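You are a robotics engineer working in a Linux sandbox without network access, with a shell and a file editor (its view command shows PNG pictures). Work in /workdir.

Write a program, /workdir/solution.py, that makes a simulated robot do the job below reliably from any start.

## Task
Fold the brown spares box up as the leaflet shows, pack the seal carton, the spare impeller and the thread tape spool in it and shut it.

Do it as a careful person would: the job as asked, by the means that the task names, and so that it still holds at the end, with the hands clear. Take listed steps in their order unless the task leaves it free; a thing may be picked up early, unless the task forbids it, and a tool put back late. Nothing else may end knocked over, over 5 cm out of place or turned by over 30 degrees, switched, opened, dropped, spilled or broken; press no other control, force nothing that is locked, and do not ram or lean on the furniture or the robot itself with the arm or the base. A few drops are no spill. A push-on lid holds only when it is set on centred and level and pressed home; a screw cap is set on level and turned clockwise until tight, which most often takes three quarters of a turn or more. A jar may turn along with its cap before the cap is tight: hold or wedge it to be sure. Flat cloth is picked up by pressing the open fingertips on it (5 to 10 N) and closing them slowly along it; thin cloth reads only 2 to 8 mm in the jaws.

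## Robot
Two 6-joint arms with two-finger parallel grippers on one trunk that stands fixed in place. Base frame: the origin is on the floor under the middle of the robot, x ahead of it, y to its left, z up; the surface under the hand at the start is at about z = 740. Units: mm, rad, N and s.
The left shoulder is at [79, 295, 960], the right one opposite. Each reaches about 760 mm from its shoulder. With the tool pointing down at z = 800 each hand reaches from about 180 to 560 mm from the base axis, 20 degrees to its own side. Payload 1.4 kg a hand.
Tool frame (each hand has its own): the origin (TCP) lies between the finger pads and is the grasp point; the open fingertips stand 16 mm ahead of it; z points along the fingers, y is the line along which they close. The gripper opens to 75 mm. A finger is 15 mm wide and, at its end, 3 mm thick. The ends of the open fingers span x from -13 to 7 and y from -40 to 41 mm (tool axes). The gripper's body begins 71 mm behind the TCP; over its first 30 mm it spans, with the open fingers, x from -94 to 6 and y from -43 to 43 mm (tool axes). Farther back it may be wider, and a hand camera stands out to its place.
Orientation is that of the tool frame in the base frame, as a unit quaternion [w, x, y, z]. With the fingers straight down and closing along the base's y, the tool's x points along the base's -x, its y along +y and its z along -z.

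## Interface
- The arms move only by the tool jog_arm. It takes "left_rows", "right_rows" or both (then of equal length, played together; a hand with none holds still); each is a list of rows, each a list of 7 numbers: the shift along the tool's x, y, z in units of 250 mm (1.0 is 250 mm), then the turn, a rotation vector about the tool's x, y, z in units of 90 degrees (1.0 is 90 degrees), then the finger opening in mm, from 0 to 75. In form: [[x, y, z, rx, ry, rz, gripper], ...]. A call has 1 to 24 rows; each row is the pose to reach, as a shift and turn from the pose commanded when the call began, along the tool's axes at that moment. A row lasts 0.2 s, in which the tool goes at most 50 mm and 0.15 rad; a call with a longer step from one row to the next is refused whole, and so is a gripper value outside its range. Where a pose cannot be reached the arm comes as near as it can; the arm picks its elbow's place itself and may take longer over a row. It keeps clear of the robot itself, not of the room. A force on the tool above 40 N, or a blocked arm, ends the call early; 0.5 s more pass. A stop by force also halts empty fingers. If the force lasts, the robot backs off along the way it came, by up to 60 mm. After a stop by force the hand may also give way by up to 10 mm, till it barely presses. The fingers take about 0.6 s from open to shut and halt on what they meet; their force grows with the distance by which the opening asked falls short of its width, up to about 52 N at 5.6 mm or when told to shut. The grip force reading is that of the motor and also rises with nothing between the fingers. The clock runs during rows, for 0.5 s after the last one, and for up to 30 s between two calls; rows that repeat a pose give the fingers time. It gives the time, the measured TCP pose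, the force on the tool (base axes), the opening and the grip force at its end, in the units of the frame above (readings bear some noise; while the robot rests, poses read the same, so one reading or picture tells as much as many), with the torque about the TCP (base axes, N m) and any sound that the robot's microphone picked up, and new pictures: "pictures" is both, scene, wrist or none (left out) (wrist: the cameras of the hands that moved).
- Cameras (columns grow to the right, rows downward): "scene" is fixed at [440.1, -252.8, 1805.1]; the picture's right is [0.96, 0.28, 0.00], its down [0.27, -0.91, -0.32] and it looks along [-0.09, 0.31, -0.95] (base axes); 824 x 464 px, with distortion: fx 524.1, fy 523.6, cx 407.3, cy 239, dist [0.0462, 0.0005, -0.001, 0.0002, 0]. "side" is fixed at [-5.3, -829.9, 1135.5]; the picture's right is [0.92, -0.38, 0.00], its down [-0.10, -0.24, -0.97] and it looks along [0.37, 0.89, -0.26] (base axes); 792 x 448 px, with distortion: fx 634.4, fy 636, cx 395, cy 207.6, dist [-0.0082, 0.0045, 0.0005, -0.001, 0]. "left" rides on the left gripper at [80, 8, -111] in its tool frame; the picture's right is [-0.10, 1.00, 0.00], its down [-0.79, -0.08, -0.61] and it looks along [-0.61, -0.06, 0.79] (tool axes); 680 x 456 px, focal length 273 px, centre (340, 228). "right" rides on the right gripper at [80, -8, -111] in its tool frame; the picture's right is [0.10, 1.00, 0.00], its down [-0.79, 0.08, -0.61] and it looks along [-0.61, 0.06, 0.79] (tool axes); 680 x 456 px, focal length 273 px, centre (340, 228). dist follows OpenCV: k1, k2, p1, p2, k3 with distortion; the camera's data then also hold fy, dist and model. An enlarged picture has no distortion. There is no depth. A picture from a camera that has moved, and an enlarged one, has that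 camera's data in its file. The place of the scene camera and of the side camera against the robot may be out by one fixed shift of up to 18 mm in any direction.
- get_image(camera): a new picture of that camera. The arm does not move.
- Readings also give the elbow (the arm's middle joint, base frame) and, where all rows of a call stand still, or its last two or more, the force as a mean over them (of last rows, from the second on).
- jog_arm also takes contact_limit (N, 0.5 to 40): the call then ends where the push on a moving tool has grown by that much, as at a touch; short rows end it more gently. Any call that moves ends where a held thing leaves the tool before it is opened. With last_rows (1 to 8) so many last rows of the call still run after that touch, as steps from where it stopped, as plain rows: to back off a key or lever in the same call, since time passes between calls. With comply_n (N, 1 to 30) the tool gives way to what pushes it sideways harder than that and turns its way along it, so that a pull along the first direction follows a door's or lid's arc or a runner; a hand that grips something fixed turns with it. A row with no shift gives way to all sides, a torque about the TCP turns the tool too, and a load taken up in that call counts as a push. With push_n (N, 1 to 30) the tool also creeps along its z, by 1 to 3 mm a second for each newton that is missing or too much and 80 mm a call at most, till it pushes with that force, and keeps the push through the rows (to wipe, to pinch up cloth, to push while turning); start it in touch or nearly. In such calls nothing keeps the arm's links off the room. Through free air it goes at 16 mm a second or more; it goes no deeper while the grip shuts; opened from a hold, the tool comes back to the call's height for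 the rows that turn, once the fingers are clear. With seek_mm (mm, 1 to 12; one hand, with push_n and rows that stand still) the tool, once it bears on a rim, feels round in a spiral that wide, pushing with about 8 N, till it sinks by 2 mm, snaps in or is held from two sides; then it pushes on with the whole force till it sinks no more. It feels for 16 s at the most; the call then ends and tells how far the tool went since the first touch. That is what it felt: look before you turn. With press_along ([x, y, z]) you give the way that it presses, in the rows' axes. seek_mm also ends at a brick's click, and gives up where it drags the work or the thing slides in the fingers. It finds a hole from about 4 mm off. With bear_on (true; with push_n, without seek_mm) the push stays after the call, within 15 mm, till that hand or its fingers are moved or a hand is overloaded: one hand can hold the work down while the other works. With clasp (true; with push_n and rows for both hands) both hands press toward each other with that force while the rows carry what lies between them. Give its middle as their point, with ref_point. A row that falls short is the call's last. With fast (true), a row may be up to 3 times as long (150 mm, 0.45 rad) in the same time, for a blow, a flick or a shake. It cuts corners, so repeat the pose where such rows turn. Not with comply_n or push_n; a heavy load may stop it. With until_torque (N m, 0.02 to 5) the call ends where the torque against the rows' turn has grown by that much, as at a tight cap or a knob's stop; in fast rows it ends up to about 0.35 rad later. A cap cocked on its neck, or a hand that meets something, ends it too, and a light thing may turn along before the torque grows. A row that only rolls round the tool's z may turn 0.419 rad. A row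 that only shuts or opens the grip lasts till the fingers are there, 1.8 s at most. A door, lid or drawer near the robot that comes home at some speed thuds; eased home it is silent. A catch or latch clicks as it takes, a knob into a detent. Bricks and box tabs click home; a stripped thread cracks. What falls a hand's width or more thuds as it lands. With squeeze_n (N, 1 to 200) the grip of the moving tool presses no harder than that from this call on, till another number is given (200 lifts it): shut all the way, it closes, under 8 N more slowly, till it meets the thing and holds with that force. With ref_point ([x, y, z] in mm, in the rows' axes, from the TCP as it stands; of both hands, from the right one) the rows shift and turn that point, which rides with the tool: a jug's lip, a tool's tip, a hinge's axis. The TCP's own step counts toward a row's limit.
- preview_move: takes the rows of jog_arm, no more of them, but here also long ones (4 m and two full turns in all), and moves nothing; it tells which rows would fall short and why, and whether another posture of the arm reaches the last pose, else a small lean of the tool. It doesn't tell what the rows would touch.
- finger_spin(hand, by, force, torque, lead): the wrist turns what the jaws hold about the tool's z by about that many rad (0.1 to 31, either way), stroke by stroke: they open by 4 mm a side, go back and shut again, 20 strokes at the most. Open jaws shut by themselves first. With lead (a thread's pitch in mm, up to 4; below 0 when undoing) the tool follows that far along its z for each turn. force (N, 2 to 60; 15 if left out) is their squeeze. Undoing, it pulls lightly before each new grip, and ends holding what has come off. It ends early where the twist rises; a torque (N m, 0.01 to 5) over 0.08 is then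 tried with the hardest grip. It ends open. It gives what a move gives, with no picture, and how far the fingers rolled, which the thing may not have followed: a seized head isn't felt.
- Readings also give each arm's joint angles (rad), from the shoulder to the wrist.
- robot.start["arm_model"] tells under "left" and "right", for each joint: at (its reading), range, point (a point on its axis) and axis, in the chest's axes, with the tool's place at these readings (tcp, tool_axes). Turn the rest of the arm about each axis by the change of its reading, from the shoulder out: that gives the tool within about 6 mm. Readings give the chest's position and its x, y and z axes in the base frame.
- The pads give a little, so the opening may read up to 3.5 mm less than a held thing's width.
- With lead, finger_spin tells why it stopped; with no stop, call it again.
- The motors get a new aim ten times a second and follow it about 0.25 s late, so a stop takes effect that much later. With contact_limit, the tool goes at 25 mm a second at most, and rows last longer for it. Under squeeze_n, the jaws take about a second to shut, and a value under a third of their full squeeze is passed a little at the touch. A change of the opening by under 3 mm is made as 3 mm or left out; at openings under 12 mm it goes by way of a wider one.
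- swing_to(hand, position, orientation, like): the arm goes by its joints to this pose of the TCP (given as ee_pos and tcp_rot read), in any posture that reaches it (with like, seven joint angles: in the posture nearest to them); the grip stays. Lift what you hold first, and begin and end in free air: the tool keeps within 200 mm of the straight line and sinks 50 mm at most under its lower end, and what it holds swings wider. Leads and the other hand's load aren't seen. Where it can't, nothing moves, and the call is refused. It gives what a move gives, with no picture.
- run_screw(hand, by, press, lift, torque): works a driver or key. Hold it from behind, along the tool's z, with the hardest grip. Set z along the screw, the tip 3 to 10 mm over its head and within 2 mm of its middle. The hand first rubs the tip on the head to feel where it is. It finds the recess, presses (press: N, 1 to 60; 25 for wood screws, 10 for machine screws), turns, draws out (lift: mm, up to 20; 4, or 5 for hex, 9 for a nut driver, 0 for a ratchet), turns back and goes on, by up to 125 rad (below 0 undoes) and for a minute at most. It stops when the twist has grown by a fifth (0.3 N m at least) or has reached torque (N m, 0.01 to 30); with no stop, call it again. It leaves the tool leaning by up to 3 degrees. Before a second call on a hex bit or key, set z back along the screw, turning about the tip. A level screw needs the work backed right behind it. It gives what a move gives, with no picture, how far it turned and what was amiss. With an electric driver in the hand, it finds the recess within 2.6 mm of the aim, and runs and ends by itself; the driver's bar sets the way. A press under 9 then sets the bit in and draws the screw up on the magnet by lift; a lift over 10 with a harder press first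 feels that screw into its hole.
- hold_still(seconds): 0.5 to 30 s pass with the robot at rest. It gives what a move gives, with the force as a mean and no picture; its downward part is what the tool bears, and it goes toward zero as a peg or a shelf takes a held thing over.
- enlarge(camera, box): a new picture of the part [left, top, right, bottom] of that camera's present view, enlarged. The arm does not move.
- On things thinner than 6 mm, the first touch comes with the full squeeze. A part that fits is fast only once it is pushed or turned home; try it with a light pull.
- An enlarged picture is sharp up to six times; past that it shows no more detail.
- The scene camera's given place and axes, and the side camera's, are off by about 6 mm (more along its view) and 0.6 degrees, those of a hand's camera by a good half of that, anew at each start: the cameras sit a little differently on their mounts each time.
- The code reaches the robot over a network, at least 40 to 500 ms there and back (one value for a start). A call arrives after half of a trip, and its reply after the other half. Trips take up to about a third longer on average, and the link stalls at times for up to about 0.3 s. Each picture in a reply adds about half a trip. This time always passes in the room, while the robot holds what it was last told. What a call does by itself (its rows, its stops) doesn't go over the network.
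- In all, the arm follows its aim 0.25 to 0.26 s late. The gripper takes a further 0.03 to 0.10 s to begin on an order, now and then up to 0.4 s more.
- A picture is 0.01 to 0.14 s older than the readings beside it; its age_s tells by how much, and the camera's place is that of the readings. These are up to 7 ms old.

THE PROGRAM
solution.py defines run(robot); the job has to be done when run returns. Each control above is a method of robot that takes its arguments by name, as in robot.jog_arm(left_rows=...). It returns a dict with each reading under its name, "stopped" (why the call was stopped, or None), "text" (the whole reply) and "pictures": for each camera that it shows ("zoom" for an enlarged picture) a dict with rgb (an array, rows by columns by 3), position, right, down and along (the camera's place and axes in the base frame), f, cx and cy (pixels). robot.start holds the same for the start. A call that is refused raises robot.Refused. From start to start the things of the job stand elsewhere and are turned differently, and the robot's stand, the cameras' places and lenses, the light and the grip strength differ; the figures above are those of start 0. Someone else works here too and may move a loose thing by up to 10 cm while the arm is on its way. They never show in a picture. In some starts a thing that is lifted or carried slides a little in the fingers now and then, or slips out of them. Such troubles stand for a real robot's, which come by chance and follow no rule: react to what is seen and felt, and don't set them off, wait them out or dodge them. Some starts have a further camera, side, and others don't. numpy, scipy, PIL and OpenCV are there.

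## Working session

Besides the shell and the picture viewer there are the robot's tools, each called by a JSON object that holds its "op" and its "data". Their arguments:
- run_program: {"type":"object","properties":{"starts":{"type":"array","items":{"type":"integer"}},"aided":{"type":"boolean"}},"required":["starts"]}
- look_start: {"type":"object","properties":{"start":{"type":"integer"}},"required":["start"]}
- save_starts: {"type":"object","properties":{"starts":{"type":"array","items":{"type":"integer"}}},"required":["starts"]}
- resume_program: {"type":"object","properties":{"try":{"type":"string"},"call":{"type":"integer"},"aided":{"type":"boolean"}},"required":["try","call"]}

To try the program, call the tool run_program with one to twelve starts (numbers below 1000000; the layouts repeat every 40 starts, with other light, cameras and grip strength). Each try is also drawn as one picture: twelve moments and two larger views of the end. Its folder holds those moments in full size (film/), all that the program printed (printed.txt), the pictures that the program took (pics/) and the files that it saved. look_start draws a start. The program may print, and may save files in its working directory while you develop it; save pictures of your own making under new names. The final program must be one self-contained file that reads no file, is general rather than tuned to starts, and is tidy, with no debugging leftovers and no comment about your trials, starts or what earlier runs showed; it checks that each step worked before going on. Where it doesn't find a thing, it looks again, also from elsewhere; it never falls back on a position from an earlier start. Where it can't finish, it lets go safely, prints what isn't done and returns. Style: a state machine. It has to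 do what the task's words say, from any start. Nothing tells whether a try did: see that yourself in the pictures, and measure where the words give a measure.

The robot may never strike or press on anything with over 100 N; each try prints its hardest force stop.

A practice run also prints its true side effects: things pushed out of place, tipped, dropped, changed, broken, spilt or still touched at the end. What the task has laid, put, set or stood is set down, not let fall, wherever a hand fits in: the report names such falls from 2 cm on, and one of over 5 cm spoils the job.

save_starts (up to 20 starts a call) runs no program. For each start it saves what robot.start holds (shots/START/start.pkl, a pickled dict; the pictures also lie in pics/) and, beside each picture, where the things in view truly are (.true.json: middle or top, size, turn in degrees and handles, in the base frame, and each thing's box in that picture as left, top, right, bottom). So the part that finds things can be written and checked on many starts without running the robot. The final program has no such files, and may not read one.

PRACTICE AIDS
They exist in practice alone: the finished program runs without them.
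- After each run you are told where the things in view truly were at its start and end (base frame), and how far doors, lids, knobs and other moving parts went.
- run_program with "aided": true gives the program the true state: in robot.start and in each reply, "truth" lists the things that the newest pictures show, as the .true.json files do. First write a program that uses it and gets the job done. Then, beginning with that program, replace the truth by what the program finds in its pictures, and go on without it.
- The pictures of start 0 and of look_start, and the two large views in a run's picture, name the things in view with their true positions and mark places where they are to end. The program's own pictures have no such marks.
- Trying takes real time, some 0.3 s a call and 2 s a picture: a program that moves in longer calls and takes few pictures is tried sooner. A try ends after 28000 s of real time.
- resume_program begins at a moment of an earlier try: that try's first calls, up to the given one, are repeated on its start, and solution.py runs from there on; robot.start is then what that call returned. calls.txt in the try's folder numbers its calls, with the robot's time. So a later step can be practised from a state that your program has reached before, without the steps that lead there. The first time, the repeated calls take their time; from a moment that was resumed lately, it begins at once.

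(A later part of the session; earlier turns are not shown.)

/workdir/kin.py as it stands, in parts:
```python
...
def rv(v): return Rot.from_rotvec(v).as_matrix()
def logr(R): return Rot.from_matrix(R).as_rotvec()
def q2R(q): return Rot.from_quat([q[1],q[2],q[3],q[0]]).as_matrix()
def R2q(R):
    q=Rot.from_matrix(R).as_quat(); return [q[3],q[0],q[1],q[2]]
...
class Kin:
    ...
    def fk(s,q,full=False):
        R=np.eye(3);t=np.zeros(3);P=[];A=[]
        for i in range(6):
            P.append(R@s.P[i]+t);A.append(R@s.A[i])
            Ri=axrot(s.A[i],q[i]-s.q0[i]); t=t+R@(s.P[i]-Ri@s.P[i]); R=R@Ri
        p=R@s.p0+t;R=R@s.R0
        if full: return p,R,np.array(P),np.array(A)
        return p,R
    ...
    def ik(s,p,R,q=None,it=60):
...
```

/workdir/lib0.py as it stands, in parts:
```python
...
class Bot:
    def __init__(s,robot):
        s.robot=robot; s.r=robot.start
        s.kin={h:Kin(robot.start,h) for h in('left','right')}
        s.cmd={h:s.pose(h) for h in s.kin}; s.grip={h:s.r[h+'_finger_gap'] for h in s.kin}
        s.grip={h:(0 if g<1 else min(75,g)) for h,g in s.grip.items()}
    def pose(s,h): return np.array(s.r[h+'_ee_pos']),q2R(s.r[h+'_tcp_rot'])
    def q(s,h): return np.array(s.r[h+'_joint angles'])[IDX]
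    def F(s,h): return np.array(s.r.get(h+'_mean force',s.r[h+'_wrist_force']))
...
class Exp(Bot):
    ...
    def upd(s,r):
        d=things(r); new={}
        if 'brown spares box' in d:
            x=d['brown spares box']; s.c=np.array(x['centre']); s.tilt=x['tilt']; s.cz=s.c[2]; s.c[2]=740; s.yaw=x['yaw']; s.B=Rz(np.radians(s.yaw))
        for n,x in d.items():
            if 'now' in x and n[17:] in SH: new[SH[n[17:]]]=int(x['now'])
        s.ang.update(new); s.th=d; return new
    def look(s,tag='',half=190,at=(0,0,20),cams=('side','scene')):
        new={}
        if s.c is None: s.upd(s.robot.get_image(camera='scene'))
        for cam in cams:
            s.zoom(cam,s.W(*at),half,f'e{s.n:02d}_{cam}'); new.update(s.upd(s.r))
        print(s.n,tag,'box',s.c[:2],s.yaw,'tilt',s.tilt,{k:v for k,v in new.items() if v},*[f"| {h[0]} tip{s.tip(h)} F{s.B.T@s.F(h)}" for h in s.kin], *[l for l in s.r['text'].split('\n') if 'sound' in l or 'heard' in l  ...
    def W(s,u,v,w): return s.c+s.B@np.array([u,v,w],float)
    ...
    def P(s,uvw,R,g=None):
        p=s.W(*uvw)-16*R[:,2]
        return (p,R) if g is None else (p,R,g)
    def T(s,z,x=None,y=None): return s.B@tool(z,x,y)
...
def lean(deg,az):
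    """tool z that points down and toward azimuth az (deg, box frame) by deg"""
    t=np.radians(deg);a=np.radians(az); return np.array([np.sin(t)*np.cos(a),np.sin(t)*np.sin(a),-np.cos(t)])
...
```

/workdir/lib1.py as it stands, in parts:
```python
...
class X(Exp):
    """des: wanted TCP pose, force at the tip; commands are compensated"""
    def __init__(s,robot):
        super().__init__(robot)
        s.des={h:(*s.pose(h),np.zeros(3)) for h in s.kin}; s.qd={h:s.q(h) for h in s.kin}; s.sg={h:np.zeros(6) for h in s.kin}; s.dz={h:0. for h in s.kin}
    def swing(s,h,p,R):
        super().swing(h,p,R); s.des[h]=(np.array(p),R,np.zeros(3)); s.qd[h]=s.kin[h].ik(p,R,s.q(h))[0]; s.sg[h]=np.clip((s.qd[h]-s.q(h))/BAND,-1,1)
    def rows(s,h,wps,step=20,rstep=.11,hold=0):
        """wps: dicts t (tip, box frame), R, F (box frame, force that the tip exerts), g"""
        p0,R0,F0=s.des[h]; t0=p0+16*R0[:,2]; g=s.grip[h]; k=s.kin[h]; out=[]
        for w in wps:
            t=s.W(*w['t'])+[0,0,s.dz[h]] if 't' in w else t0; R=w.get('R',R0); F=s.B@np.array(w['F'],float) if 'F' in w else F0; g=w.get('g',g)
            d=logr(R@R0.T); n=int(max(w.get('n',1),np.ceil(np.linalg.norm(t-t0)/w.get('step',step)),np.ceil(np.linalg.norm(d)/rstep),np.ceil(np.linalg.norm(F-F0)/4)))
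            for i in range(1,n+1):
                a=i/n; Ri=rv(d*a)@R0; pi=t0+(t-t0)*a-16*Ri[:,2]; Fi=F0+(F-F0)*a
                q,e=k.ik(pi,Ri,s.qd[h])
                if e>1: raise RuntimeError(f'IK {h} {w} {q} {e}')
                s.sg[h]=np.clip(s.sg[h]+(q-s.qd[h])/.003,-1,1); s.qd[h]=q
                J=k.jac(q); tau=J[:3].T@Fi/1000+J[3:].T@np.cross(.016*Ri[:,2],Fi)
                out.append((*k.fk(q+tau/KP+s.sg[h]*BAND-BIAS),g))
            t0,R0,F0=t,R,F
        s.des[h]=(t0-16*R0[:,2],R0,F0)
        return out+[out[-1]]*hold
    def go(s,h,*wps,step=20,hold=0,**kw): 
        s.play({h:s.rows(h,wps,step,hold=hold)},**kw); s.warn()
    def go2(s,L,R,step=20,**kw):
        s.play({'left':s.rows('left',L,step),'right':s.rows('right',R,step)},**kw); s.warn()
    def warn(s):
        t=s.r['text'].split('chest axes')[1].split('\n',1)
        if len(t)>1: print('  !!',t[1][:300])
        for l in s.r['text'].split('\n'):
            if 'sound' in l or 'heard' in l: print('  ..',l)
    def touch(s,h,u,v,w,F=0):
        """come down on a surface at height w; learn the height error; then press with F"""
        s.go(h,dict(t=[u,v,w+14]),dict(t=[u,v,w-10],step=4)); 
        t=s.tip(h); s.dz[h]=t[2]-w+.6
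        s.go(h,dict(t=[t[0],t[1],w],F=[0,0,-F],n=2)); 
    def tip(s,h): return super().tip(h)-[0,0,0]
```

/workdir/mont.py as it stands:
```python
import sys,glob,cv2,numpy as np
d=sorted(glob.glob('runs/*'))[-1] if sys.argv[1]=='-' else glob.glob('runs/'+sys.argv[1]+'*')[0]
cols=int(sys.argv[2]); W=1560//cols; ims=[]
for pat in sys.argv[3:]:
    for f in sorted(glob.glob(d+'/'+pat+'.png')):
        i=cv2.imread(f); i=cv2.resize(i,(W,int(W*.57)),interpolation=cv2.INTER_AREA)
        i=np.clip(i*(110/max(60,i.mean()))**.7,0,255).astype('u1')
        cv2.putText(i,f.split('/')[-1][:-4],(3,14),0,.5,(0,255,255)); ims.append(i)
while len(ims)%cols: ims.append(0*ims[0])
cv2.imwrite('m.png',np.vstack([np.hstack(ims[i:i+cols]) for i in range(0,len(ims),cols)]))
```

```bash
cd /workdir; python3 mont.py - 3 'e0[67]_side' 'e07_scene'
```

```text
(no output)
```

View /workdir/m.png

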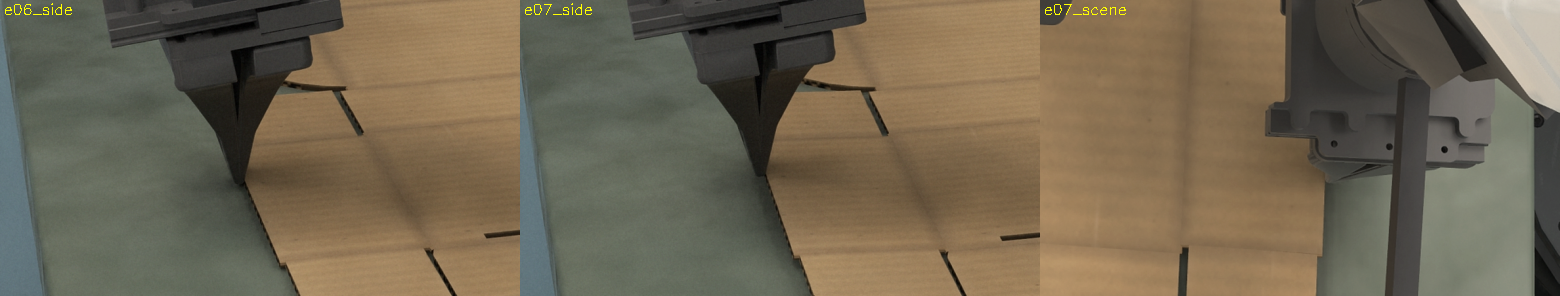

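```bash
cd /workdir; cat > solution.py <<'E'
import sys; sys.path.insert(0,'/workdir')
from lib1 import *
def arc(a,r,v): t=np.radians(a); return [-86.5-r*np.cos(t),v,r*np.sin(t)]
def run(robot):
    b=X(robot); V=-10
    Rl=b.T(lean(8,0),x=[0,1,0]); Rl2=b.T(lean(22,0),x=[0,1,0]); Rr=b.T(lean(35,90),x=[0,-1,0])
    b.swing('left',*b.P([-150,V,100],Rl)); b.swing('right',*b.P([50,V,80],Rr))
    b.go2([dict(t=[-148,V,25],g=0,n=4)],[dict(t=[50,V,25],g=0,n=4)])
    b.touch('right',50,V,3,14); b.look('hold')
    b.touch('left',-148,V,0,0); b.look('table'); print(b.dz)
    b.go('left',dict(t=[-135,V,-1.5],step=3),dict(t=[-143,V,-1],R=Rl2,F=[4,0,0],n=4)); b.look('edge',half=100,at=(-140,V,10))
    b.go('left',*[dict(t=arc(a,56,V),F=[4*np.cos(np.radians(a)),0,-4*np.sin(np.radians(a))+.5]) for a in range(3,31,3)]); b.look(30,half=100,at=(-140,V,10))
    b.go('left',dict(t=[-160,V,30],F=[0,0,0]),step=10); b.look('off')
    b.go('left',dict(t=[-160,V,3]),dict(t=[-140,V,3],step=5),dict(t=arc(20,45,V),step=5))
    for A in (45,60,75,90,105,120):
        b.go('left',*[dict(t=arc(a,45,V),step=8) for a in range(30,A+1,15)]); b.look(A)
        b.go('left',*[dict(t=arc(a,47,V)) for a in range(A,14,-15)]); b.look('back')
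E
```

```text
(no output)
```

{"op": "run_program", "data": {"starts": [1], "aided": true}}

```text
start 1: the program ran to its end; ended at 59 s after 60 calls; force stops 0; side effects: sp box is still touched; picture: runs/015_start1/film.png
truly, at the start (base frame, mm): brown spares box middle [460.0, 70.0, 741.0], turned 3.0 degrees; seal carton middle [306.0, -259.0, 752.0], turned -40.0 degrees; brown spares box inside top [460.0, 72.0, 743.0], turned 3.0 degrees; spare impeller middle [434.0, -185.0, 751.0], turned -19.0 degrees; thread tape spool middle [574.0, -170.0, 749.0], turned -33.0 degrees; brown spares box left side middle [346.0, 65.0, 741.0], turned to -0.0 degrees (shut 90.0, open 0.0); brown spares box left front ear middle [350.0, -27.0, 741.0], turned to -0.0 degrees (shut 90.0, open 0.0); brown spares box left back ear middle [342.0, 158.0, 741.0], turned to 0.0 degrees (shut 90.0, open 0.0); brown spares box front wall middle [464.0, -24.0, 741.0], turned to -0.0 degrees (shut 90.0, open 0.0); brown spares box wall top middle [466.0, -55.0, 741.0], turned to -0.0 degrees (shut 90.0, open 0.0); brown spares box left lid wing middle [349.0, 252.0, 741.0], turned to 0.0 degrees (shut 90.0, open 0.0); brown spares box back wall middle [456.0, 165.0, 741.0], turned to -0.0 degrees (shut 90.0, open 0.0); brown spares box inner wall middle [467.0, -85.0, 741.0], turned to -0.0 degrees (shut 90.0, open 0.0); brown spares box lid middle [452.0, 254.0, 741.0], turned to -0.0 degrees (shut 90.0, open 0.0); brown spares box right side middle [574.0, 76.0, 741.0], turned to -0.0 degrees (shut 90.0, open 0.0); brown spares box right front ear middle [578.0, -17.0, 741.0], turned to -0.0 degrees (shut 90.0, open 0.0)
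truly, at the end (base frame, mm): brown spares box middle [461.0, 72.0, 741.0], turned 3.0 degrees; seal carton middle [306.0, -259.0, 752.0], turned -40.0 degrees; brown spares box inside top [461.0, 73.0, 743.0], turned 3.0 degrees; spare impeller middle [434.0, -185.0, 751.0], turned -19.0 degrees; thread tape spool middle [574.0, -170.0, 749.0], turned -33.0 degrees; brown spares box left side middle [347.0, 66.0, 742.0], turned to 1.2 degrees (shut 90.0, open 0.0); brown spares box right side middle [575.0, 77.0, 741.0], turned to 0.0 degrees (shut 90.0, open 0.0); brown spares box left front ear middle [352.0, -26.0, 742.0], turned to -0.0 degrees (shut 90.0, open 0.0); brown spares box front wall middle [466.0, -23.0, 741.0], turned to 0.0 degrees (shut 90.0, open 0.0); brown spares box right front ear middle [579.0, -15.0, 742.0], turned to 0.0 degrees (shut 90.0, open 0.0); brown spares box wall top middle [467.0, -53.0, 742.0], turned to -0.0 degrees (shut 90.0, open 0.0); brown spares box left back ear middle [343.0, 159.0, 742.0], turned to 0.0 degrees (shut 90.0, open 0.0); brown spares box back wall middle [457.0, 166.0, 741.0], turned to 0.0 degrees (shut 90.0, open 0.0); brown spares box right back ear middle [570.0, 170.0, 742.0], turned to 0.0 degrees (shut 90.0, open 0.0); brown spares box inner wall middle [468.0, -84.0, 742.0], turned to -0.0 degrees (shut 90.0, open 0.0); brown spares box lid middle [452.0, 255.0, 742.0], turned to -0.0 degrees (shut 90.0, open 0.0)
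truly, parts that move: brown spares box left side turns from 90 (shut) to 0 (open) degrees: -0 at the start, -0 to 2.2 on the way, 1.2 at the end; brown spares box left front ear turns from 90 (shut) to 0 (open) degrees: -0 at the start, -0 to -0 on the way, -0 at the end; brown spares box left back ear turns from 90 (shut) to 0 (open) degrees: 0 at the start, 0 to 0 on the way, 0 at the end; brown spares box front wall turns from 90 (shut) to 0 (open) degrees: -0 at the start, -0 to -0 on the way, 0 at the end; brown spares box wall top turns from 90 (shut) to 0 (open) degrees: -0 at the start, -0 to -0 on the way, -0 at the end; brown spares box left lid wing turns from 90 (shut) to 0 (open) degrees: 0 at the start, 0 to 0 on the way, 0 at the end; brown spares box back wall turns from 90 (shut) to 0 (open) degrees: -0 at the start, -0 to -0 on the way, 0 at the end; brown spares box inner wall turns from 90 (shut) to 0 (open) degrees: -0 at the start, -0 to -0 on the way, -0 at the end
.7] F[-0.8  1.1  0.3] | r tip[ 49.1 -11.5   7.9] F[ 1.5  0.6 10.9]
6 45 box [461.  72.] 3.0 tilt 0 {'L': 1} | l tip[-119.1  -10.1   31.3] F[ 0.4 -0.1 -0.7] | r tip[ 49.1 -11.5   7.9] F[ 1.3  1.5 10.6]
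7 back box [461.  72.] 3.0 tilt 0 {'L': 1} | l tip[-132.5   -7.9   13.3] F[0.2 0.3 1.1] | r tip[ 49.1 -11.6   7.9] F[ 0.6  0.4 10.1]
8 60 box [461.  72.] 3.0 tilt 0 {'L': 1} | l tip[-118.1  -10.5   31.4] F[-0.2 -0.7 -1.1] | r tip[ 49.1 -11.6   7.9] F[ 0.2  0.8 10.9] left hand out of reach, approached as far as the arm can: row 5 (row 5: the arm would meet the other arm; short by 5.0 mm and 0.0 rad)
9 back box [461.  72.] 3.0 tilt 0 {'L': 1} | l tip[-141.    -8.8    5.7] F[0.5 0.4 0.1] | r tip[ 49.1 -11.6   7.9] F[ 1.2  1.3 11.5]
10 75 box [461.  72.] 3.0 tilt 0 {'L': 1} | l tip[-107.6  -10.8   35.6] F[-0.9  1.1 -0.8] | r tip[ 49.3 -11.6   7.9] F[ 0.3  1.  10.2]
11 back box [461.  72.] 3.0 tilt 0 {'L': 1} | l tip[-142.6   -7.8    4.2] F[0.3 0.1 0.9] | r tip[ 49.3 -11.7   7.9] F[ 0.1  1.  12.2]
12 90 box [461.  72.] 3.0 tilt 0 {'L': 1} | l tip[-95.4 -10.8  37.9] F[-1.4  1.4  1.3] | r tip[ 49.2 -11.7   7.9] F[ 0.3  1.2 11.7]
13 back box [461.  72.] 3.0 tilt 0 {'L': 1} | l tip[-99.8 -10.5  39. ] F[ 0.6 -0.9 -0.2] | r tip[ 49.2 -11.7   7.9] F[ 1.2 -0.2 11.6] left hand out of reach, approached as far as the arm can: row 2 (row 2: the arm would meet the other arm; short by 8.0 mm and 0.0 rad)
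14 105 box [461.  72.] 3.0 tilt 0 {'L': 1} | l tip[-100.   -10.5   39. ] F[ 1.2 -1.1  0. ] | r tip[ 49.2 -11.7   7.9] F[ 0.4  0.2 11.7] left hand out of reach, approached as far as the arm can: row 1 (row 1: the arm would meet the other arm; short by 19.0 mm and 0.017 rad)
15 back box [461.  72.] 3.0 tilt 0 {'L': 1} | l tip[-100.1  -10.6   39. ] F[ 1.3 -1.  -1. ] | r tip[ 49.2 -11.7   7.9] F[ 1.3  0.5 11.9] left hand out of reach, approached as far as the arm can: row 1 (row 1: the arm would meet the other arm; short by 8.0 mm and 0.017 rad)
16 120 box [461.  72.] 3.0 tilt 0 {'L': 1} | l tip[-100.2  -10.6   39. ] F[ 2.1 -0.8 -0.4] | r tip[ 49.2 -11.7   7.9] F[ 0.8  0.9 10.9] left hand out of reach, approached as far as the arm can: row 1 (row 1: the arm would meet the other arm; short by 20.0 mm and 0.017 rad)
17 back box [461.  72.] 3.0 tilt 0 {'L': 1} | l tip[-100.2  -10.6   39.2] F[ 1.  -1.5  0.3] | r tip[ 49.2 -11.7   7.9] F[ 0.4  1.  11.5] left hand out of reach, approached as far as the arm can: row 1 (row 1: the arm would meet the other arm; short by 4.0 mm and 0.0 rad)
```

```bash
cd /workdir; head -8 runs/015_start1/printed.txt; python3 mont.py - 3 'e0[345]_side'
```

```text
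0  box [460.  70.] 3.0 tilt 0 {} | l tip[-191.1   -7.6  226.2] F[0.4 0.9 0.9] | r tip[-168.2 -307.6  239.5] F[-0.6 -0.1  0.3]
1 hold box [461.  72.] 3.0 tilt 0 {} | l tip[-149.1  -10.3   25.9] F[-0.2  0.4  0.1] | r tip[ 48.7 -10.8   8.1] F[ 2.1  1.  11.4]
2 table box [461.  72.] 3.0 tilt 0 {} | l tip[-148.    -9.7    0.1] F[-0.4 -0.1 -0.8] | r tip[ 49.  -11.3   7.9] F[ 1.   0.5 12.5]
{'left': np.float64(-0.03635307073036531), 'right': np.float64(8.686364554642841)}
3 edge box [461.  72.] 3.0 tilt 0 {'L': 2} | l tip[-138.   -10.     0.2] F[-2.9 -0.7 -0.5] | r tip[ 49.  -11.3   7.9] F[ 0.8  1.  11.3]
4 30 box [461.  72.] 3.0 tilt 0 {'L': 1} | l tip[-120.6  -14.    32.3] F[-0.6 -1.  -1. ] | r tip[ 49.1 -11.5   7.9] F[-0.1  0.9 11. ]
5 off box [461.  72.] 3.0 tilt 0 {'L': 1} | l tip[-158.    -6.9   30.7] F[-0.8  1.1  0.3] | r tip[ 49.1 -11.5   7.9] F[ 1.5  0.6 10.9]
6 45 box [461.  72.] 3.0 tilt 0 {'L': 1} | l tip[-119.1  -10.1   31.3] F[ 0.4 -0.1 -0.7] | r tip[ 49.1 -11.5   7.9] F[ 1.3  1.5 10.6]
```

View /workdir/m.png

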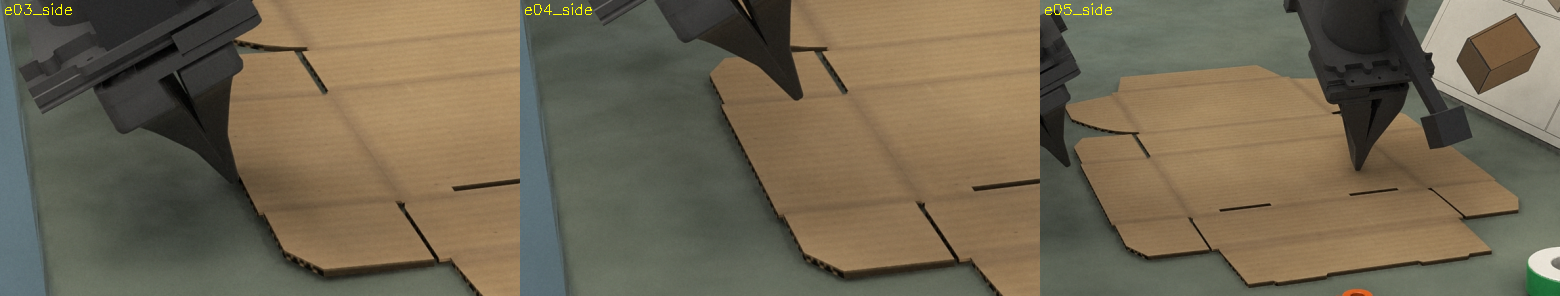

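```bash
cd /workdir; sed -i "s/new\[SH\[n\[17:\]\]\]=int(x\['now'\])/new[SH[n[17:]]]=round(x['now'],1)/; s/{k:v for k,v in new.items() if v}/{k:v for k,v in new.items() if abs(v)>.4}/" lib0.py
cat > solution.py <<'E'
import sys; sys.path.insert(0,'/workdir')
from lib1 import *
def run(robot):
    b=X(robot); V=-10
    Rr=b.T(lean(35,110),x=[0,-1,0])
    b.swing('left',*b.P([-150,V,100],b.T(lean(8,0),x=[0,1,0]))); b.swing('right',*b.P([60,V,80],Rr))
    b.go2([dict(t=[-148,V,25],g=0,n=4)],[dict(t=[60,V,25],g=0,n=4)])
    b.touch('right',60,V,3,20)
    def rep(tag):
        b.upd(robot.get_image(camera='side')); print(tag,'L',b.ang['L'],'tilt',b.tilt,b.c[:2],b.yaw,b.tip('left'),b.B.T@b.F('left'))
    for name,R,off,N in (('wedge15',b.T(lean(15,0),x=[0,1,0]),0,8),('slant',b.T(lean(50,0),x=[-1,0,0]),0,8),('straight',b.T(lean(0,0),x=[1,.3,0]),-6,8)):
        print(name)
        try:
            b.go('left',dict(t=[-150+off,V,40]),dict(R=R))
            b.touch('left',-147+off,V,0,0); rep('table')
            b.go('left',dict(t=[-136+off,V,-1.5],step=3)); rep('adv')
            t=b.tip('left'); b.go('left',dict(t=[t[0],V,-1],F=[N,0,-1.5],n=4)); rep('push')
            for w in (0,1,2,3,4,6,8,11,14,18):
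                b.go('left',dict(t=[t[0],V,w],F=[N,0,0])); rep(w)
                if b.tip('left')[0]>t[0]+15: break
            b.go('left',dict(t=[-160,V,30],F=[0,0,0]),step=10); rep('off')
        except RuntimeError as e: print(e)
E
```

```text
(no output)
```

{"op": "run_program", "data": {"starts": [1], "aided": true}}

```text
start 1: the program crashed; ended at 3 s after 5 calls; force stops 0; side effects: none; picture: runs/016_start1/film.png
truly, at the start (base frame, mm): brown spares box middle [460.0, 70.0, 741.0], turned 3.0 degrees; seal carton middle [306.0, -259.0, 752.0], turned -40.0 degrees; brown spares box inside top [460.0, 72.0, 743.0], turned 3.0 degrees; spare impeller middle [434.0, -185.0, 751.0], turned -19.0 degrees; thread tape spool middle [574.0, -170.0, 749.0], turned -33.0 degrees; brown spares box left side middle [346.0, 65.0, 741.0], turned to -0.0 degrees (shut 90.0, open 0.0); brown spares box left front ear middle [350.0, -27.0, 741.0], turned to -0.0 degrees (shut 90.0, open 0.0); brown spares box left back ear middle [342.0, 158.0, 741.0], turned to 0.0 degrees (shut 90.0, open 0.0); brown spares box front wall middle [464.0, -24.0, 741.0], turned to -0.0 degrees (shut 90.0, open 0.0); brown spares box wall top middle [466.0, -55.0, 741.0], turned to -0.0 degrees (shut 90.0, open 0.0); brown spares box left lid wing middle [349.0, 252.0, 741.0], turned to 0.0 degrees (shut 90.0, open 0.0); brown spares box back wall middle [456.0, 165.0, 741.0], turned to -0.0 degrees (shut 90.0, open 0.0); brown spares box inner wall middle [467.0, -85.0, 741.0], turned to -0.0 degrees (shut 90.0, open 0.0); brown spares box lid middle [452.0, 254.0, 741.0], turned to -0.0 degrees (shut 90.0, open 0.0); brown spares box right side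 middle [574.0, 76.0, 741.0], turned to -0.0 degrees (shut 90.0, open 0.0); brown spares box right front ear middle [578.0, -17.0, 741.0], turned to -0.0 degrees (shut 90.0, open 0.0)
truly, at the end (base frame, mm): brown spares box middle [460.0, 70.0, 741.0], turned 3.0 degrees; seal carton middle [306.0, -259.0, 752.0], turned -40.0 degrees; brown spares box inside top [460.0, 72.0, 743.0], turned 3.0 degrees; spare impeller middle [434.0, -185.0, 751.0], turned -19.0 degrees; thread tape spool middle [574.0, -170.0, 749.0], turned -33.0 degrees; brown spares box left side middle [346.0, 65.0, 741.0], turned to -0.0 degrees (shut 90.0, open 0.0); brown spares box left front ear middle [350.0, -27.0, 741.0], turned to -0.0 degrees (shut 90.0, open 0.0); brown spares box left back ear middle [342.0, 158.0, 741.0], turned to 0.0 degrees (shut 90.0, open 0.0); brown spares box front wall middle [464.0, -24.0, 741.0], turned to -0.0 degrees (shut 90.0, open 0.0); brown spares box wall top middle [466.0, -55.0, 741.0], turned to -0.0 degrees (shut 90.0, open 0.0); brown spares box back wall middle [456.0, 165.0, 741.0], turned to -0.0 degrees (shut 90.0, open 0.0); brown spares box inner wall middle [467.0, -85.0, 741.0], turned to -0.0 degrees (shut 90.0, open 0.0); brown spares box left lid wing middle [349.0, 252.0, 741.0], turned to 0.0 degrees (shut 90.0, open 0.0); brown spares box lid middle [452.0, 254.0, 741.0], turned to -0.0 degrees (shut 90.0, open 0.0); brown spares box right side middle [574.0, 76.0, 741.0], turned to -0.0 degrees (shut 90.0, open 0.0); brown spares box right front ear middle [578.0, -17.0, 741.0], turned to -0.0 degrees (shut 90.0, open 0.0)
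truly, parts that move: brown spares box left side turns from 90 (shut) to 0 (open) degrees: -0 at the start, -0 to -0 on the way, -0 at the end; brown spares box left front ear turns from 90 (shut) to 0 (open) degrees: -0 at the start, -0 to -0 on the way, -0 at the end; brown spares box left back ear turns from 90 (shut) to 0 (open) degrees: 0 at the start, 0 to 0 on the way, 0 at the end; brown spares box front wall turns from 90 (shut) to 0 (open) degrees: -0 at the start, -0 to -0 on the way, -0 at the end; brown spares box wall top turns from 90 (shut) to 0 (open) degrees: -0 at the start, -0 to -0 on the way, -0 at the end; brown spares box left lid wing turns from 90 (shut) to 0 (open) degrees: 0 at the start, 0 to 0 on the way, 0 at the end; brown spares box back wall turns from 90 (shut) to 0 (open) degrees: -0 at the start, -0 to -0 on the way, -0 at the end; brown spares box inner wall turns from 90 (shut) to 0 (open) degrees: -0 at the start, -0 to -0 on the way, -0 at the end
0  box [460.  70.] 3.0 tilt 0 {} | l tip[-191.1   -7.6  226.2] F[0.4 0.9 0.9] | r tip[-168.2 -307.6  239.5] F[-0.6 -0.1  0.3]
Traceback (most recent call last):
  File "solution.py", line 6, in run
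    b.swing('left',*b.P([-150,V,100],b.T(lean(8,0),x=[0,1,0]))); b.swing('right',*b.P([60,V,80],Rr))
                                                                 ~~~~~~~^^^^^^^^^^^^^^^^^^^^^^^^^^^^
  File "/workdir/lib1.py", line 9, in swing
    super().swing(h,p,R); s.des[h]=(np.array(p),R,np.zeros(3)); s.qd[h]=s.kin[h].ik(p,R,s.q(h))[0]; s.sg[h]=np.clip((s.qd[h]-s.q(h))/BAND,-1,1)
    ~~~~~~~~~~~~~^^^^^^^
  File "/workdir/lib0.py", line 22, in swing
    s.r=s.robot.swing_to(hand=h,position=list(map(float,p)),orientation=list(map(float,R2q(R)))); s.cmd[h]=(np.array(p,float),R)
        ~~~~~~~~~~~~~~~~^^^^^^^^^^^^^^^^^^^^^^^^^^^^^^^^^^^^^^^^^^^^^^^^^^^^^^^^^^^^^^^^^^^^^^^^
Refused: it found no way there; nothing moved
```

```bash
cd /workdir; cat > dry.py <<'E'
import sys,pickle,json,runpy,os,copy
from lib0 import *
class Fake:
    Refused=RuntimeError
    def __init__(s,n):
        s.start=pickle.load(open(f'/workdir/shots/{n}/start.pkl','rb')); s.start['truth']=json.load(open(f'/workdir/shots/{n}/pics/000_scene.true.json'))['things']
        s.k={h:Kin(s.start,h) for h in('left','right')}; s.q={h:s.k[h].q0.copy() for h in s.k}; s.cmd={h:s.k[h].fk(s.q[h]) for h in s.k}; s.g={h:75 for h in s.k}
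    def rep(s):
        r=dict(s.start); r['pictures']=dict(r['pictures'],zoom=r['pictures']['scene'])
        for h in s.k:
            p,R=s.k[h].fk(s.q[h]); p[2]=max(p[2],740-16*R[2,2]); r[h+'_ee_pos']=p; r[h+'_tcp_rot']=R2q(R); r[h+'_joint angles']=np.insert(s.q[h],2,0); r[h+'_finger_gap']=s.g[h]
        return r
    def to(s,h,p,R):
        q,e=s.k[h].ik(p,R,s.q[h],200)
        if e>1: raise RuntimeError(f'unreachable {h} {p} {q} {e}')
        s.q[h]=q
    def swing_to(s,hand,position,orientation): s.cmd[hand]=(np.array(position),q2R(orientation)); s.to(hand,*s.cmd[hand]); return s.rep()
    def jog_arm(s,**k):
        for h in s.k:
            p0,R0=s.cmd[h]; prev=np.zeros(7)
            for r in k.get(h+'_rows',[]):
                r=np.array(r)
                assert np.linalg.norm(r[:3]-prev[:3])*250<50 and np.linalg.norm(logr(rv(r[3:6]*np.pi/2)@rv(prev[3:6]*np.pi/2).T))<.15, ('step',h,r-prev)
                prev=r; s.cmd[h]=(p0+R0@r[:3]*250,R0@rv(r[3:6]*np.pi/2)); s.to(h,*s.cmd[h]); s.g[h]=r[6]
        return s.rep()
    def __getattr__(s,n): return lambda **k: s.rep()
if __name__=='__main__':
    os.makedirs('/tmp/dry',exist_ok=True); os.chdir('/tmp/dry')
    import io,contextlib
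    f=io.StringIO()
    with contextlib.redirect_stdout(f): runpy.run_path('/workdir/solution.py')['run'](Fake(int(sys.argv[1])))
    print('dry ok', [l[:200] for l in f.getvalue().split('\n') if 'IK' in l or 'unreach' in l])
E
sed -i 's/lean(35,110)/lean(40,85)/; s/\[60,V/[45,V/g; s/right.,60,V/right'"'"',45,V/' solution.py; python3 dry.py 1 2>&1 | tail -3
```

```text
dry ok []
```

{"op": "run_program", "data": {"starts": [1], "aided": true}}

```text
start 1: the program ran to its end; ended at 58 s after 45 calls; force stops 0; side effects: sp box is still touched; picture: runs/017_start1/film.png
truly, at the start (base frame, mm): brown spares box middle [460.0, 70.0, 741.0], turned 3.0 degrees; seal carton middle [306.0, -259.0, 752.0], turned -40.0 degrees; brown spares box inside top [460.0, 72.0, 743.0], turned 3.0 degrees; spare impeller middle [434.0, -185.0, 751.0], turned -19.0 degrees; thread tape spool middle [574.0, -170.0, 749.0], turned -33.0 degrees; brown spares box left side middle [346.0, 65.0, 741.0], turned to -0.0 degrees (shut 90.0, open 0.0); brown spares box left front ear middle [350.0, -27.0, 741.0], turned to -0.0 degrees (shut 90.0, open 0.0); brown spares box left back ear middle [342.0, 158.0, 741.0], turned to 0.0 degrees (shut 90.0, open 0.0); brown spares box front wall middle [464.0, -24.0, 741.0], turned to -0.0 degrees (shut 90.0, open 0.0); brown spares box wall top middle [466.0, -55.0, 741.0], turned to -0.0 degrees (shut 90.0, open 0.0); brown spares box left lid wing middle [349.0, 252.0, 741.0], turned to 0.0 degrees (shut 90.0, open 0.0); brown spares box back wall middle [456.0, 165.0, 741.0], turned to -0.0 degrees (shut 90.0, open 0.0); brown spares box inner wall middle [467.0, -85.0, 741.0], turned to -0.0 degrees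 (shut 90.0, open 0.0); brown spares box lid middle [452.0, 254.0, 741.0], turned to -0.0 degrees (shut 90.0, open 0.0); brown spares box right side middle [574.0, 76.0, 741.0], turned to -0.0 degrees (shut 90.0, open 0.0); brown spares box right front ear middle [578.0, -17.0, 741.0], turned to -0.0 degrees (shut 90.0, open 0.0)
truly, at the end (base frame, mm): brown spares box middle [483.0, 74.0, 741.0], turned 8.0 degrees; seal carton middle [306.0, -259.0, 752.0], turned -40.0 degrees; brown spares box inside top [482.0, 75.0, 743.0], turned 8.0 degrees; spare impeller middle [434.0, -185.0, 751.0], turned -19.0 degrees; thread tape spool middle [574.0, -170.0, 749.0], turned -33.0 degrees; brown spares box front wall middle [496.0, -20.0, 741.0], turned to -0.0 degrees (shut 90.0, open 0.0); brown spares box left side middle [370.0, 57.0, 742.0], turned to 0.3 degrees (shut 90.0, open 0.0); brown spares box right side middle [596.0, 90.0, 742.0], turned to 0.0 degrees (shut 90.0, open 0.0); brown spares box left front ear middle [383.0, -34.0, 742.0], turned to 0.0 degrees (shut 90.0, open 0.0); brown spares box wall top middle [500.0, -50.0, 741.0], turned to 0.0 degrees (shut 90.0, open 0.0); brown spares box right front ear middle [609.0, -2.0, 742.0], turned to 0.0 degrees (shut 90.0, open 0.0); brown spares box back wall middle [469.0, 167.0, 741.0], turned to 0.0 degrees (shut 90.0, open 0.0); brown spares box inner wall middle [505.0, -80.0, 742.0], turned to 0.0 degrees (shut 90.0, open 0.0); brown spares box right back ear middle [582.0, 181.0, 742.0], turned to 0.1 degrees (shut 90.0, open 0.0); brown spares box left back ear middle [357.0, 149.0, 742.0], turned to 0.0 degrees (shut 90.0, open 0.0); brown spares box lid middle [457.0, 255.0, 741.0], turned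 to -0.0 degrees (shut 90.0, open 0.0)
truly, parts that move: brown spares box left side turns from 90 (shut) to 0 (open) degrees: -0 at the start, -0 to 0.7 on the way, 0.3 at the end; brown spares box left front ear turns from 90 (shut) to 0 (open) degrees: -0 at the start, -0 to -0 on the way, 0 at the end; brown spares box left back ear turns from 90 (shut) to 0 (open) degrees: 0 at the start, 0 to 0 on the way, 0 at the end; brown spares box front wall turns from 90 (shut) to 0 (open) degrees: -0 at the start, -0 to -0 on the way, -0 at the end; brown spares box wall top turns from 90 (shut) to 0 (open) degrees: -0 at the start, -0 to -0 on the way, 0 at the end; brown spares box left lid wing turns from 90 (shut) to 0 (open) degrees: 0 at the start, 0 to 0 on the way, 0 at the end; brown spares box back wall turns from 90 (shut) to 0 (open) degrees: -0 at the start, -0 to -0 on the way, 0 at the end; brown spares box inner wall turns from 90 (shut) to 0 (open) degrees: -0 at the start, -0 to -0 on the way, 0 at the end
0  box [460.  70.] 3.0 tilt 0 {} | l tip[-191.1   -7.6  226.2] F[0.4 0.9 0.9] | r tip[-168.2 -307.6  239.5] F[-0.6 -0.1  0.3]
STOP stopped in row 5 (right hand): the arm was blocked (hand on something outside); the commanded pose is now the measured one
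  !! stops so far: 1
stopped in row 5 (right hand): the arm was blocked (hand on something outside); the commanded pose is now the measured one
wedge15
  !! stops so far: 1
  !! stops so far: 1
  !! stops so far: 1
table L 0.0 tilt 0 [464.  75.] 3.0 [-152.7  -16.4    2. ] [-0.1  0.  -0.4]
  !! stops so far: 1
adv L 0.0 tilt 0 [464.  75.] 3.0 [-135.6  -13.2    2.3] [-1.4  0.5  0.4]
  !! stops so far: 1
push L 0.0 tilt 0 [464.  75.] 3.0 [-96.9 -23.1  14.4] [-1.3  0.7  0.2]
  !! stops so far: 1
0 L 0.0 tilt 0 [464.  75.] 3.0 [-93.  -24.2  19. ] [-0.3  0.  -1.4]
  !! stops so far: 1
off L 0.0 tilt 0 [464.  75.] 3.0 [-156.6  -10.2   33.5] [ 1.3 -1.3 -0.5]
slant
  !! stops so far: 1
  !! stops so far: 1
  !! stops so far: 1
table L 0.0 tilt 0 [464.  75.] 3.0 [-149.     0.    17.7] [ 0.2 -0.2 -1.5]
  !! stops so far: 1
adv L 0.0 tilt 0 [464.  75.] 3.0 [-141.   -14.5   11.1] [-0.8  1.2 -0.4]
  !! stops so far: 1
push L 0.0 tilt 0 [464.  75.] 3.0 [-126.6  -27.5   22. ] [ 0.1 -1.3 -1.5]
  !! stops so far: 1
0 L 0.0 tilt 0 [464.  75.] 3.0 [-124.4  -30.7   25.3] [-1.   1.3  0.7]
  !! stops so far: 1
off L 0.0 tilt 0 [464.  75.] 3.0 [-143.8  -19.    43.7] [ 0.4 -0.7 -0.4]
straight
  !! stops so far: 1
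  !! stops so far: 1
  !! stops so far: 1
table L 0.7 tilt 0 [465.  74.] 4.0 [-144.2  -21.     3.4] [-1.6 -0.3 -0.3]
  !! stops so far: 1
adv L -0.0 tilt 0 [465.  74.] 4.0 [-143.7  -21.1    2. ] [-0.7 -1.1 -0.1]
  !! stops so far: 1
push L 0.3 tilt 0 [483.  74.] 8.0 [-121.2  -33.2    9.9] [ 0.4 -0.5 -1.7]
  !! stops so far: 1
0 L 0.3 tilt 0 [483.  74.] 8.0 [-112.   -40.2   16.5] [0.  1.  0.2]
  !! stops so far: 1
off L 0.3 tilt 0 [483.  74.] 8.0 [-171.4  -18.6   35.1] [ 0.4  0.1 -1.1]
```

```bash
cd /workdir; sed -i "s/if len(t)>1: print('  !!',t\[1\]\[:300\])/t=[l for l in (t[1].split('\\\\n') if len(t)>1 else []) if 'stops so far' not in l]\n        if t: print('  !!',' '.join(t)[:300])/" lib1.py
cat > solution.py <<'E'
import sys; sys.path.insert(0,'/workdir')
from lib1 import *
def run(robot):
    b=X(robot); V=-10
    Rl=b.T(lean(8,0),x=[0,1,0]); Rl2=b.T(lean(22,0),x=[0,1,0]); Rr=b.T(lean(35,90),x=[0,-1,0])
    b.swing('left',*b.P([-150,V,100],Rl)); b.swing('right',*b.P([50,V,80],Rr))
    b.go2([dict(t=[-148,V,25],g=0,n=4)],[dict(t=[50,V,25],g=0,n=4)])
    b.touch('right',50,V,3,14)
    def rep(tag):
        b.upd(robot.get_image(camera='side')); print(tag,'L',b.ang['L'],b.c[:2],b.yaw,b.tip('left'),b.B.T@b.F('left'))
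    b.touch('left',-148,V,0,0); rep('table')
    b.go('left',dict(t=[-135,V,-1.5],step=3),hold=2); rep('adv')
    for i in (1,2,3,4):
        b.go('left',dict(t=[-135-2*i,V,-1],R=b.T(lean(8+3.5*i,0),x=[0,1,0]),F=[i,0,0]),hold=2); rep('lean')
    for w in (0,1,2,3,4,5,6,8,10,12,15,18,22,26,30):
        b.go('left',dict(t=[-143+w*w/110,V,w]),hold=2); rep(w)
        if w==3: b.look(half=40,at=(-140,V,5),cams=['side'])
        if b.tip('left')[0]>-128+w*w/110: break
E
python3 dry.py 1 2>&1 | tail -3
```

```text
dry ok []
```

{"op": "run_program", "data": {"starts": [1], "aided": true}}

```text
start 1: the program ran to its end; ended at 37 s after 34 calls; force stops 0; side effects: sp box is still touched; picture: runs/018_start1/film.png
truly, at the start (base frame, mm): brown spares box middle [460.0, 70.0, 741.0], turned 3.0 degrees; seal carton middle [306.0, -259.0, 752.0], turned -40.0 degrees; brown spares box inside top [460.0, 72.0, 743.0], turned 3.0 degrees; spare impeller middle [434.0, -185.0, 751.0], turned -19.0 degrees; thread tape spool middle [574.0, -170.0, 749.0], turned -33.0 degrees; brown spares box left side middle [346.0, 65.0, 741.0], turned to -0.0 degrees (shut 90.0, open 0.0); brown spares box left front ear middle [350.0, -27.0, 741.0], turned to -0.0 degrees (shut 90.0, open 0.0); brown spares box left back ear middle [342.0, 158.0, 741.0], turned to 0.0 degrees (shut 90.0, open 0.0); brown spares box front wall middle [464.0, -24.0, 741.0], turned to -0.0 degrees (shut 90.0, open 0.0); brown spares box wall top middle [466.0, -55.0, 741.0], turned to -0.0 degrees (shut 90.0, open 0.0); brown spares box left lid wing middle [349.0, 252.0, 741.0], turned to 0.0 degrees (shut 90.0, open 0.0); brown spares box back wall middle [456.0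, 165.0, 741.0], turned to -0.0 degrees (shut 90.0, open 0.0); brown spares box inner wall middle [467.0, -85.0, 741.0], turned to -0.0 degrees (shut 90.0, open 0.0); brown spares box lid middle [452.0, 254.0, 741.0], turned to -0.0 degrees (shut 90.0, open 0.0); brown spares box right side middle [574.0, 76.0, 741.0], turned to -0.0 degrees (shut 90.0, open 0.0); brown spares box right front ear middle [578.0, -17.0, 741.0], turned to -0.0 degrees (shut 90.0, open 0.0)
truly, at the end (base frame, mm): brown spares box middle [461.0, 72.0, 741.0], turned 3.0 degrees; seal carton middle [306.0, -259.0, 752.0], turned -40.0 degrees; brown spares box inside top [461.0, 73.0, 743.0], turned 3.0 degrees; spare impeller middle [434.0, -185.0, 751.0], turned -19.0 degrees; thread tape spool middle [574.0, -170.0, 749.0], turned -33.0 degrees; brown spares box left side middle [347.0, 66.0, 742.0], turned to 0.8 degrees (shut 90.0, open 0.0); brown spares box right side middle [575.0, 77.0, 741.0], turned to 0.0 degrees (shut 90.0, open 0.0); brown spares box left front ear middle [352.0, -26.0, 742.0], turned to 0.0 degrees (shut 90.0, open 0.0); brown spares box front wall middle [466.0, -22.0, 741.0], turned to 0.0 degrees (shut 90.0, open 0.0); brown spares box right front ear middle [579.0, -15.0, 742.0], turned to 0.0 degrees (shut 90.0, open 0.0); brown spares box wall top middle [467.0, -53.0, 742.0], turned to -0.0 degrees (shut 90.0, open 0.0); brown spares box left back ear middle [343.0, 159.0, 742.0], turned to 0.0 degrees (shut 90.0, open 0.0); brown spares box back wall middle [457.0, 166.0, 741.0], turned to 0.0 degrees (shut 90.0, open 0.0); brown spares box right back ear middle [571.0, 170.0, 741.0], turned to 0.0 degrees (shut 90.0, open 0.0); brown spares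 box inner wall middle [469.0, -84.0, 742.0], turned to -0.0 degrees (shut 90.0, open 0.0); brown spares box lid middle [452.0, 255.0, 742.0], turned to -0.0 degrees (shut 90.0, open 0.0)
truly, parts that move: brown spares box left side turns from 90 (shut) to 0 (open) degrees: -0 at the start, -0 to 2.8 on the way, 0.8 at the end; brown spares box left front ear turns from 90 (shut) to 0 (open) degrees: -0 at the start, -0 to -0 on the way, 0 at the end; brown spares box left back ear turns from 90 (shut) to 0 (open) degrees: 0 at the start, 0 to 0 on the way, 0 at the end; brown spares box front wall turns from 90 (shut) to 0 (open) degrees: -0 at the start, -0 to -0 on the way, 0 at the end; brown spares box wall top turns from 90 (shut) to 0 (open) degrees: -0 at the start, -0 to -0 on the way, -0 at the end; brown spares box left lid wing turns from 90 (shut) to 0 (open) degrees: 0 at the start, 0 to 0 on the way, 0 at the end; brown spares box back wall turns from 90 (shut) to 0 (open) degrees: -0 at the start, -0 to -0 on the way, 0 at the end; brown spares box inner wall turns from 90 (shut) to 0 (open) degrees: -0 at the start, -0 to -0 on the way, -0 at the end
0  box [460.  70.] 3.0 tilt 0 {} | l tip[-191.1   -7.6  226.2] F[0.4 0.9 0.9] | r tip[-168.2 -307.6  239.5] F[-0.6 -0.1  0.3]
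table L 0.0 [461.  72.] 3.0 [-147.9  -11.3   -0. ] [-0.4  0.  -0.7]
adv L -0.0 [461.  72.] 3.0 [-140.2   -9.1   -0.2] [-2.2  0.9  1.1]
lean L 0.0 [461.  72.] 3.0 [-140.1   -9.5   -0.4] [-0.6 -1.2  1.1]
lean L 0.2 [461.  72.] 3.0 [-139.4   -9.6   -0.7] [-1.5 -0.9 -0.1]
lean L 0.5 [461.  72.] 3.0 [-138.3   -9.8   -1.2] [-1.5 -1.3 -0.8]
lean L 1.6 [461.  72.] 3.0 [-137.8  -10.    -0.6] [-1.5 -0.6 -1.4]
0 L 2.8 [461.  72.] 3.0 [-137.8   -9.9    0.9] [-2.  -1.  -1.7]
1 L 0.8 [461.  72.] 3.0 [-133.7   -9.     3.4] [-1.  -0.1 -0.9]
2 L 0.8 [461.  72.] 3.0 [-130.1  -11.7    7.5] [-0.3  0.2 -1.3]
3 L 0.8 [461.  72.] 3.0 [-129.4  -12.4    9. ] [-0.3  0.2 -1. ]
1  box [461.  72.] 3.0 tilt 0 {'L': 0.8} | l tip[-129.4  -12.4    9. ] F[-0.3  0.2 -1. ] | r tip[ 49.3 -11.5   7.8] F[-0.  -0.1 11. ]
4 L 0.8 [461.  72.] 3.0 [-128.3  -13.5   10.4] [-0.1 -0.1 -0.8]
5 L 0.8 [461.  72.] 3.0 [-127.3  -14.8   12.3] [-0.4  0.3 -1.3]
```

```bash
cd /workdir
python3 - <<'E'
s=open('lib1.py').read()
s=s.replace("s.dz={h:0. for h in s.kin}","s.dz={h:0. for h in s.kin}; s.off={h:np.array([0,0,16.]) for h in s.kin}")
s=s.replace("t0=p0+16*R0[:,2]; g","o=s.off[h]; t0=p0+R0@o; g").replace("-16*Ri[:,2]; Fi","-Ri@o; Fi").replace("np.cross(.016*Ri[:,2],Fi)","np.cross(Ri@o/1000,Fi)").replace("(t0-16*R0[:,2],R0,F0)","(t0-R0@o,R0,F0)")
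s=s.replace("    def tip(s,h): return super().tip(h)-[0,0,0]","""    def tip(s,h):
        p,R=s.pose(h); return s.B.T@(p+R@(s.off[h] if hasattr(s,'off') else [0,0,16])-s.c)
    def sw(s,h,t,R): s.swing(h,s.W(*t)-R@s.off[h],R)
    def rep(s,tag,cam='side',hs=('left','right')):
        n=s.upd(s.robot.get_image(camera=cam)); print(tag,{k:v for k,v in n.items() if abs(v)>.4},s.c[:2],s.yaw,*(['tilt',s.tilt] if s.tilt else []),*[f"|{h[0]} {s.tip(h)} F{s.B.T@s.F(h)}" for h in hs])""")
open('lib1.py','w').write(s)
E
cat > solution.py <<'E'
import sys; sys.path.insert(0,'/workdir')
from lib1 import *
def arc(a,r,v): t=np.radians(a); return [-86.5-r*np.cos(t),v,r*np.sin(t)]
def run(robot):
    b=X(robot); V=-10; L='left'
    Rl=b.T(lean(35,0),x=[0,1,0]); Rr=b.T(lean(35,90),x=[0,-1,0])
    b.off[L]=np.array([0,np.sign(-Rl[2,1])*38.5,16.])
    b.sw(L,[-150,V,100],Rl); b.sw('right',[50,V,80],Rr)
    b.go2([dict(t=[-148,V,25],g=75,n=4)],[dict(t=[50,V,25],g=0,n=4)])
    b.touch('right',50,V,3,14)
    b.touch(L,-150,V,0,0); b.rep('table')
    b.go(L,dict(t=[-128,V,-3],step=3),hold=2); b.rep('adv',hs=[L]); b.look(half=40,at=(-140,V,5),cams=['side'])
    t=b.tip(L); r=-86.5-t[0]
    b.go(L,dict(t=[t[0],V,-1],F=[7,0,0],n=4),hold=2); b.rep('push',hs=[L])
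    for a in (2,4,6,9,12,16,20,25,30):
        th=np.radians(a); b.go(L,dict(t=arc(a,r,V),F=[7*np.cos(th)+1.5*np.sin(th),0,-7*np.sin(th)+1.5*np.cos(th)]),hold=2); b.rep(a,hs=[L])
        if a==6: b.look(half=40,at=(-140,V,5),cams=['side'])
    b.go(L,dict(F=[0,0,0]),dict(t=[-160,V,30]),step=10); b.rep('off')
E
python3 dry.py 1 2>&1 | tail -3
```

```text
dry ok []
```

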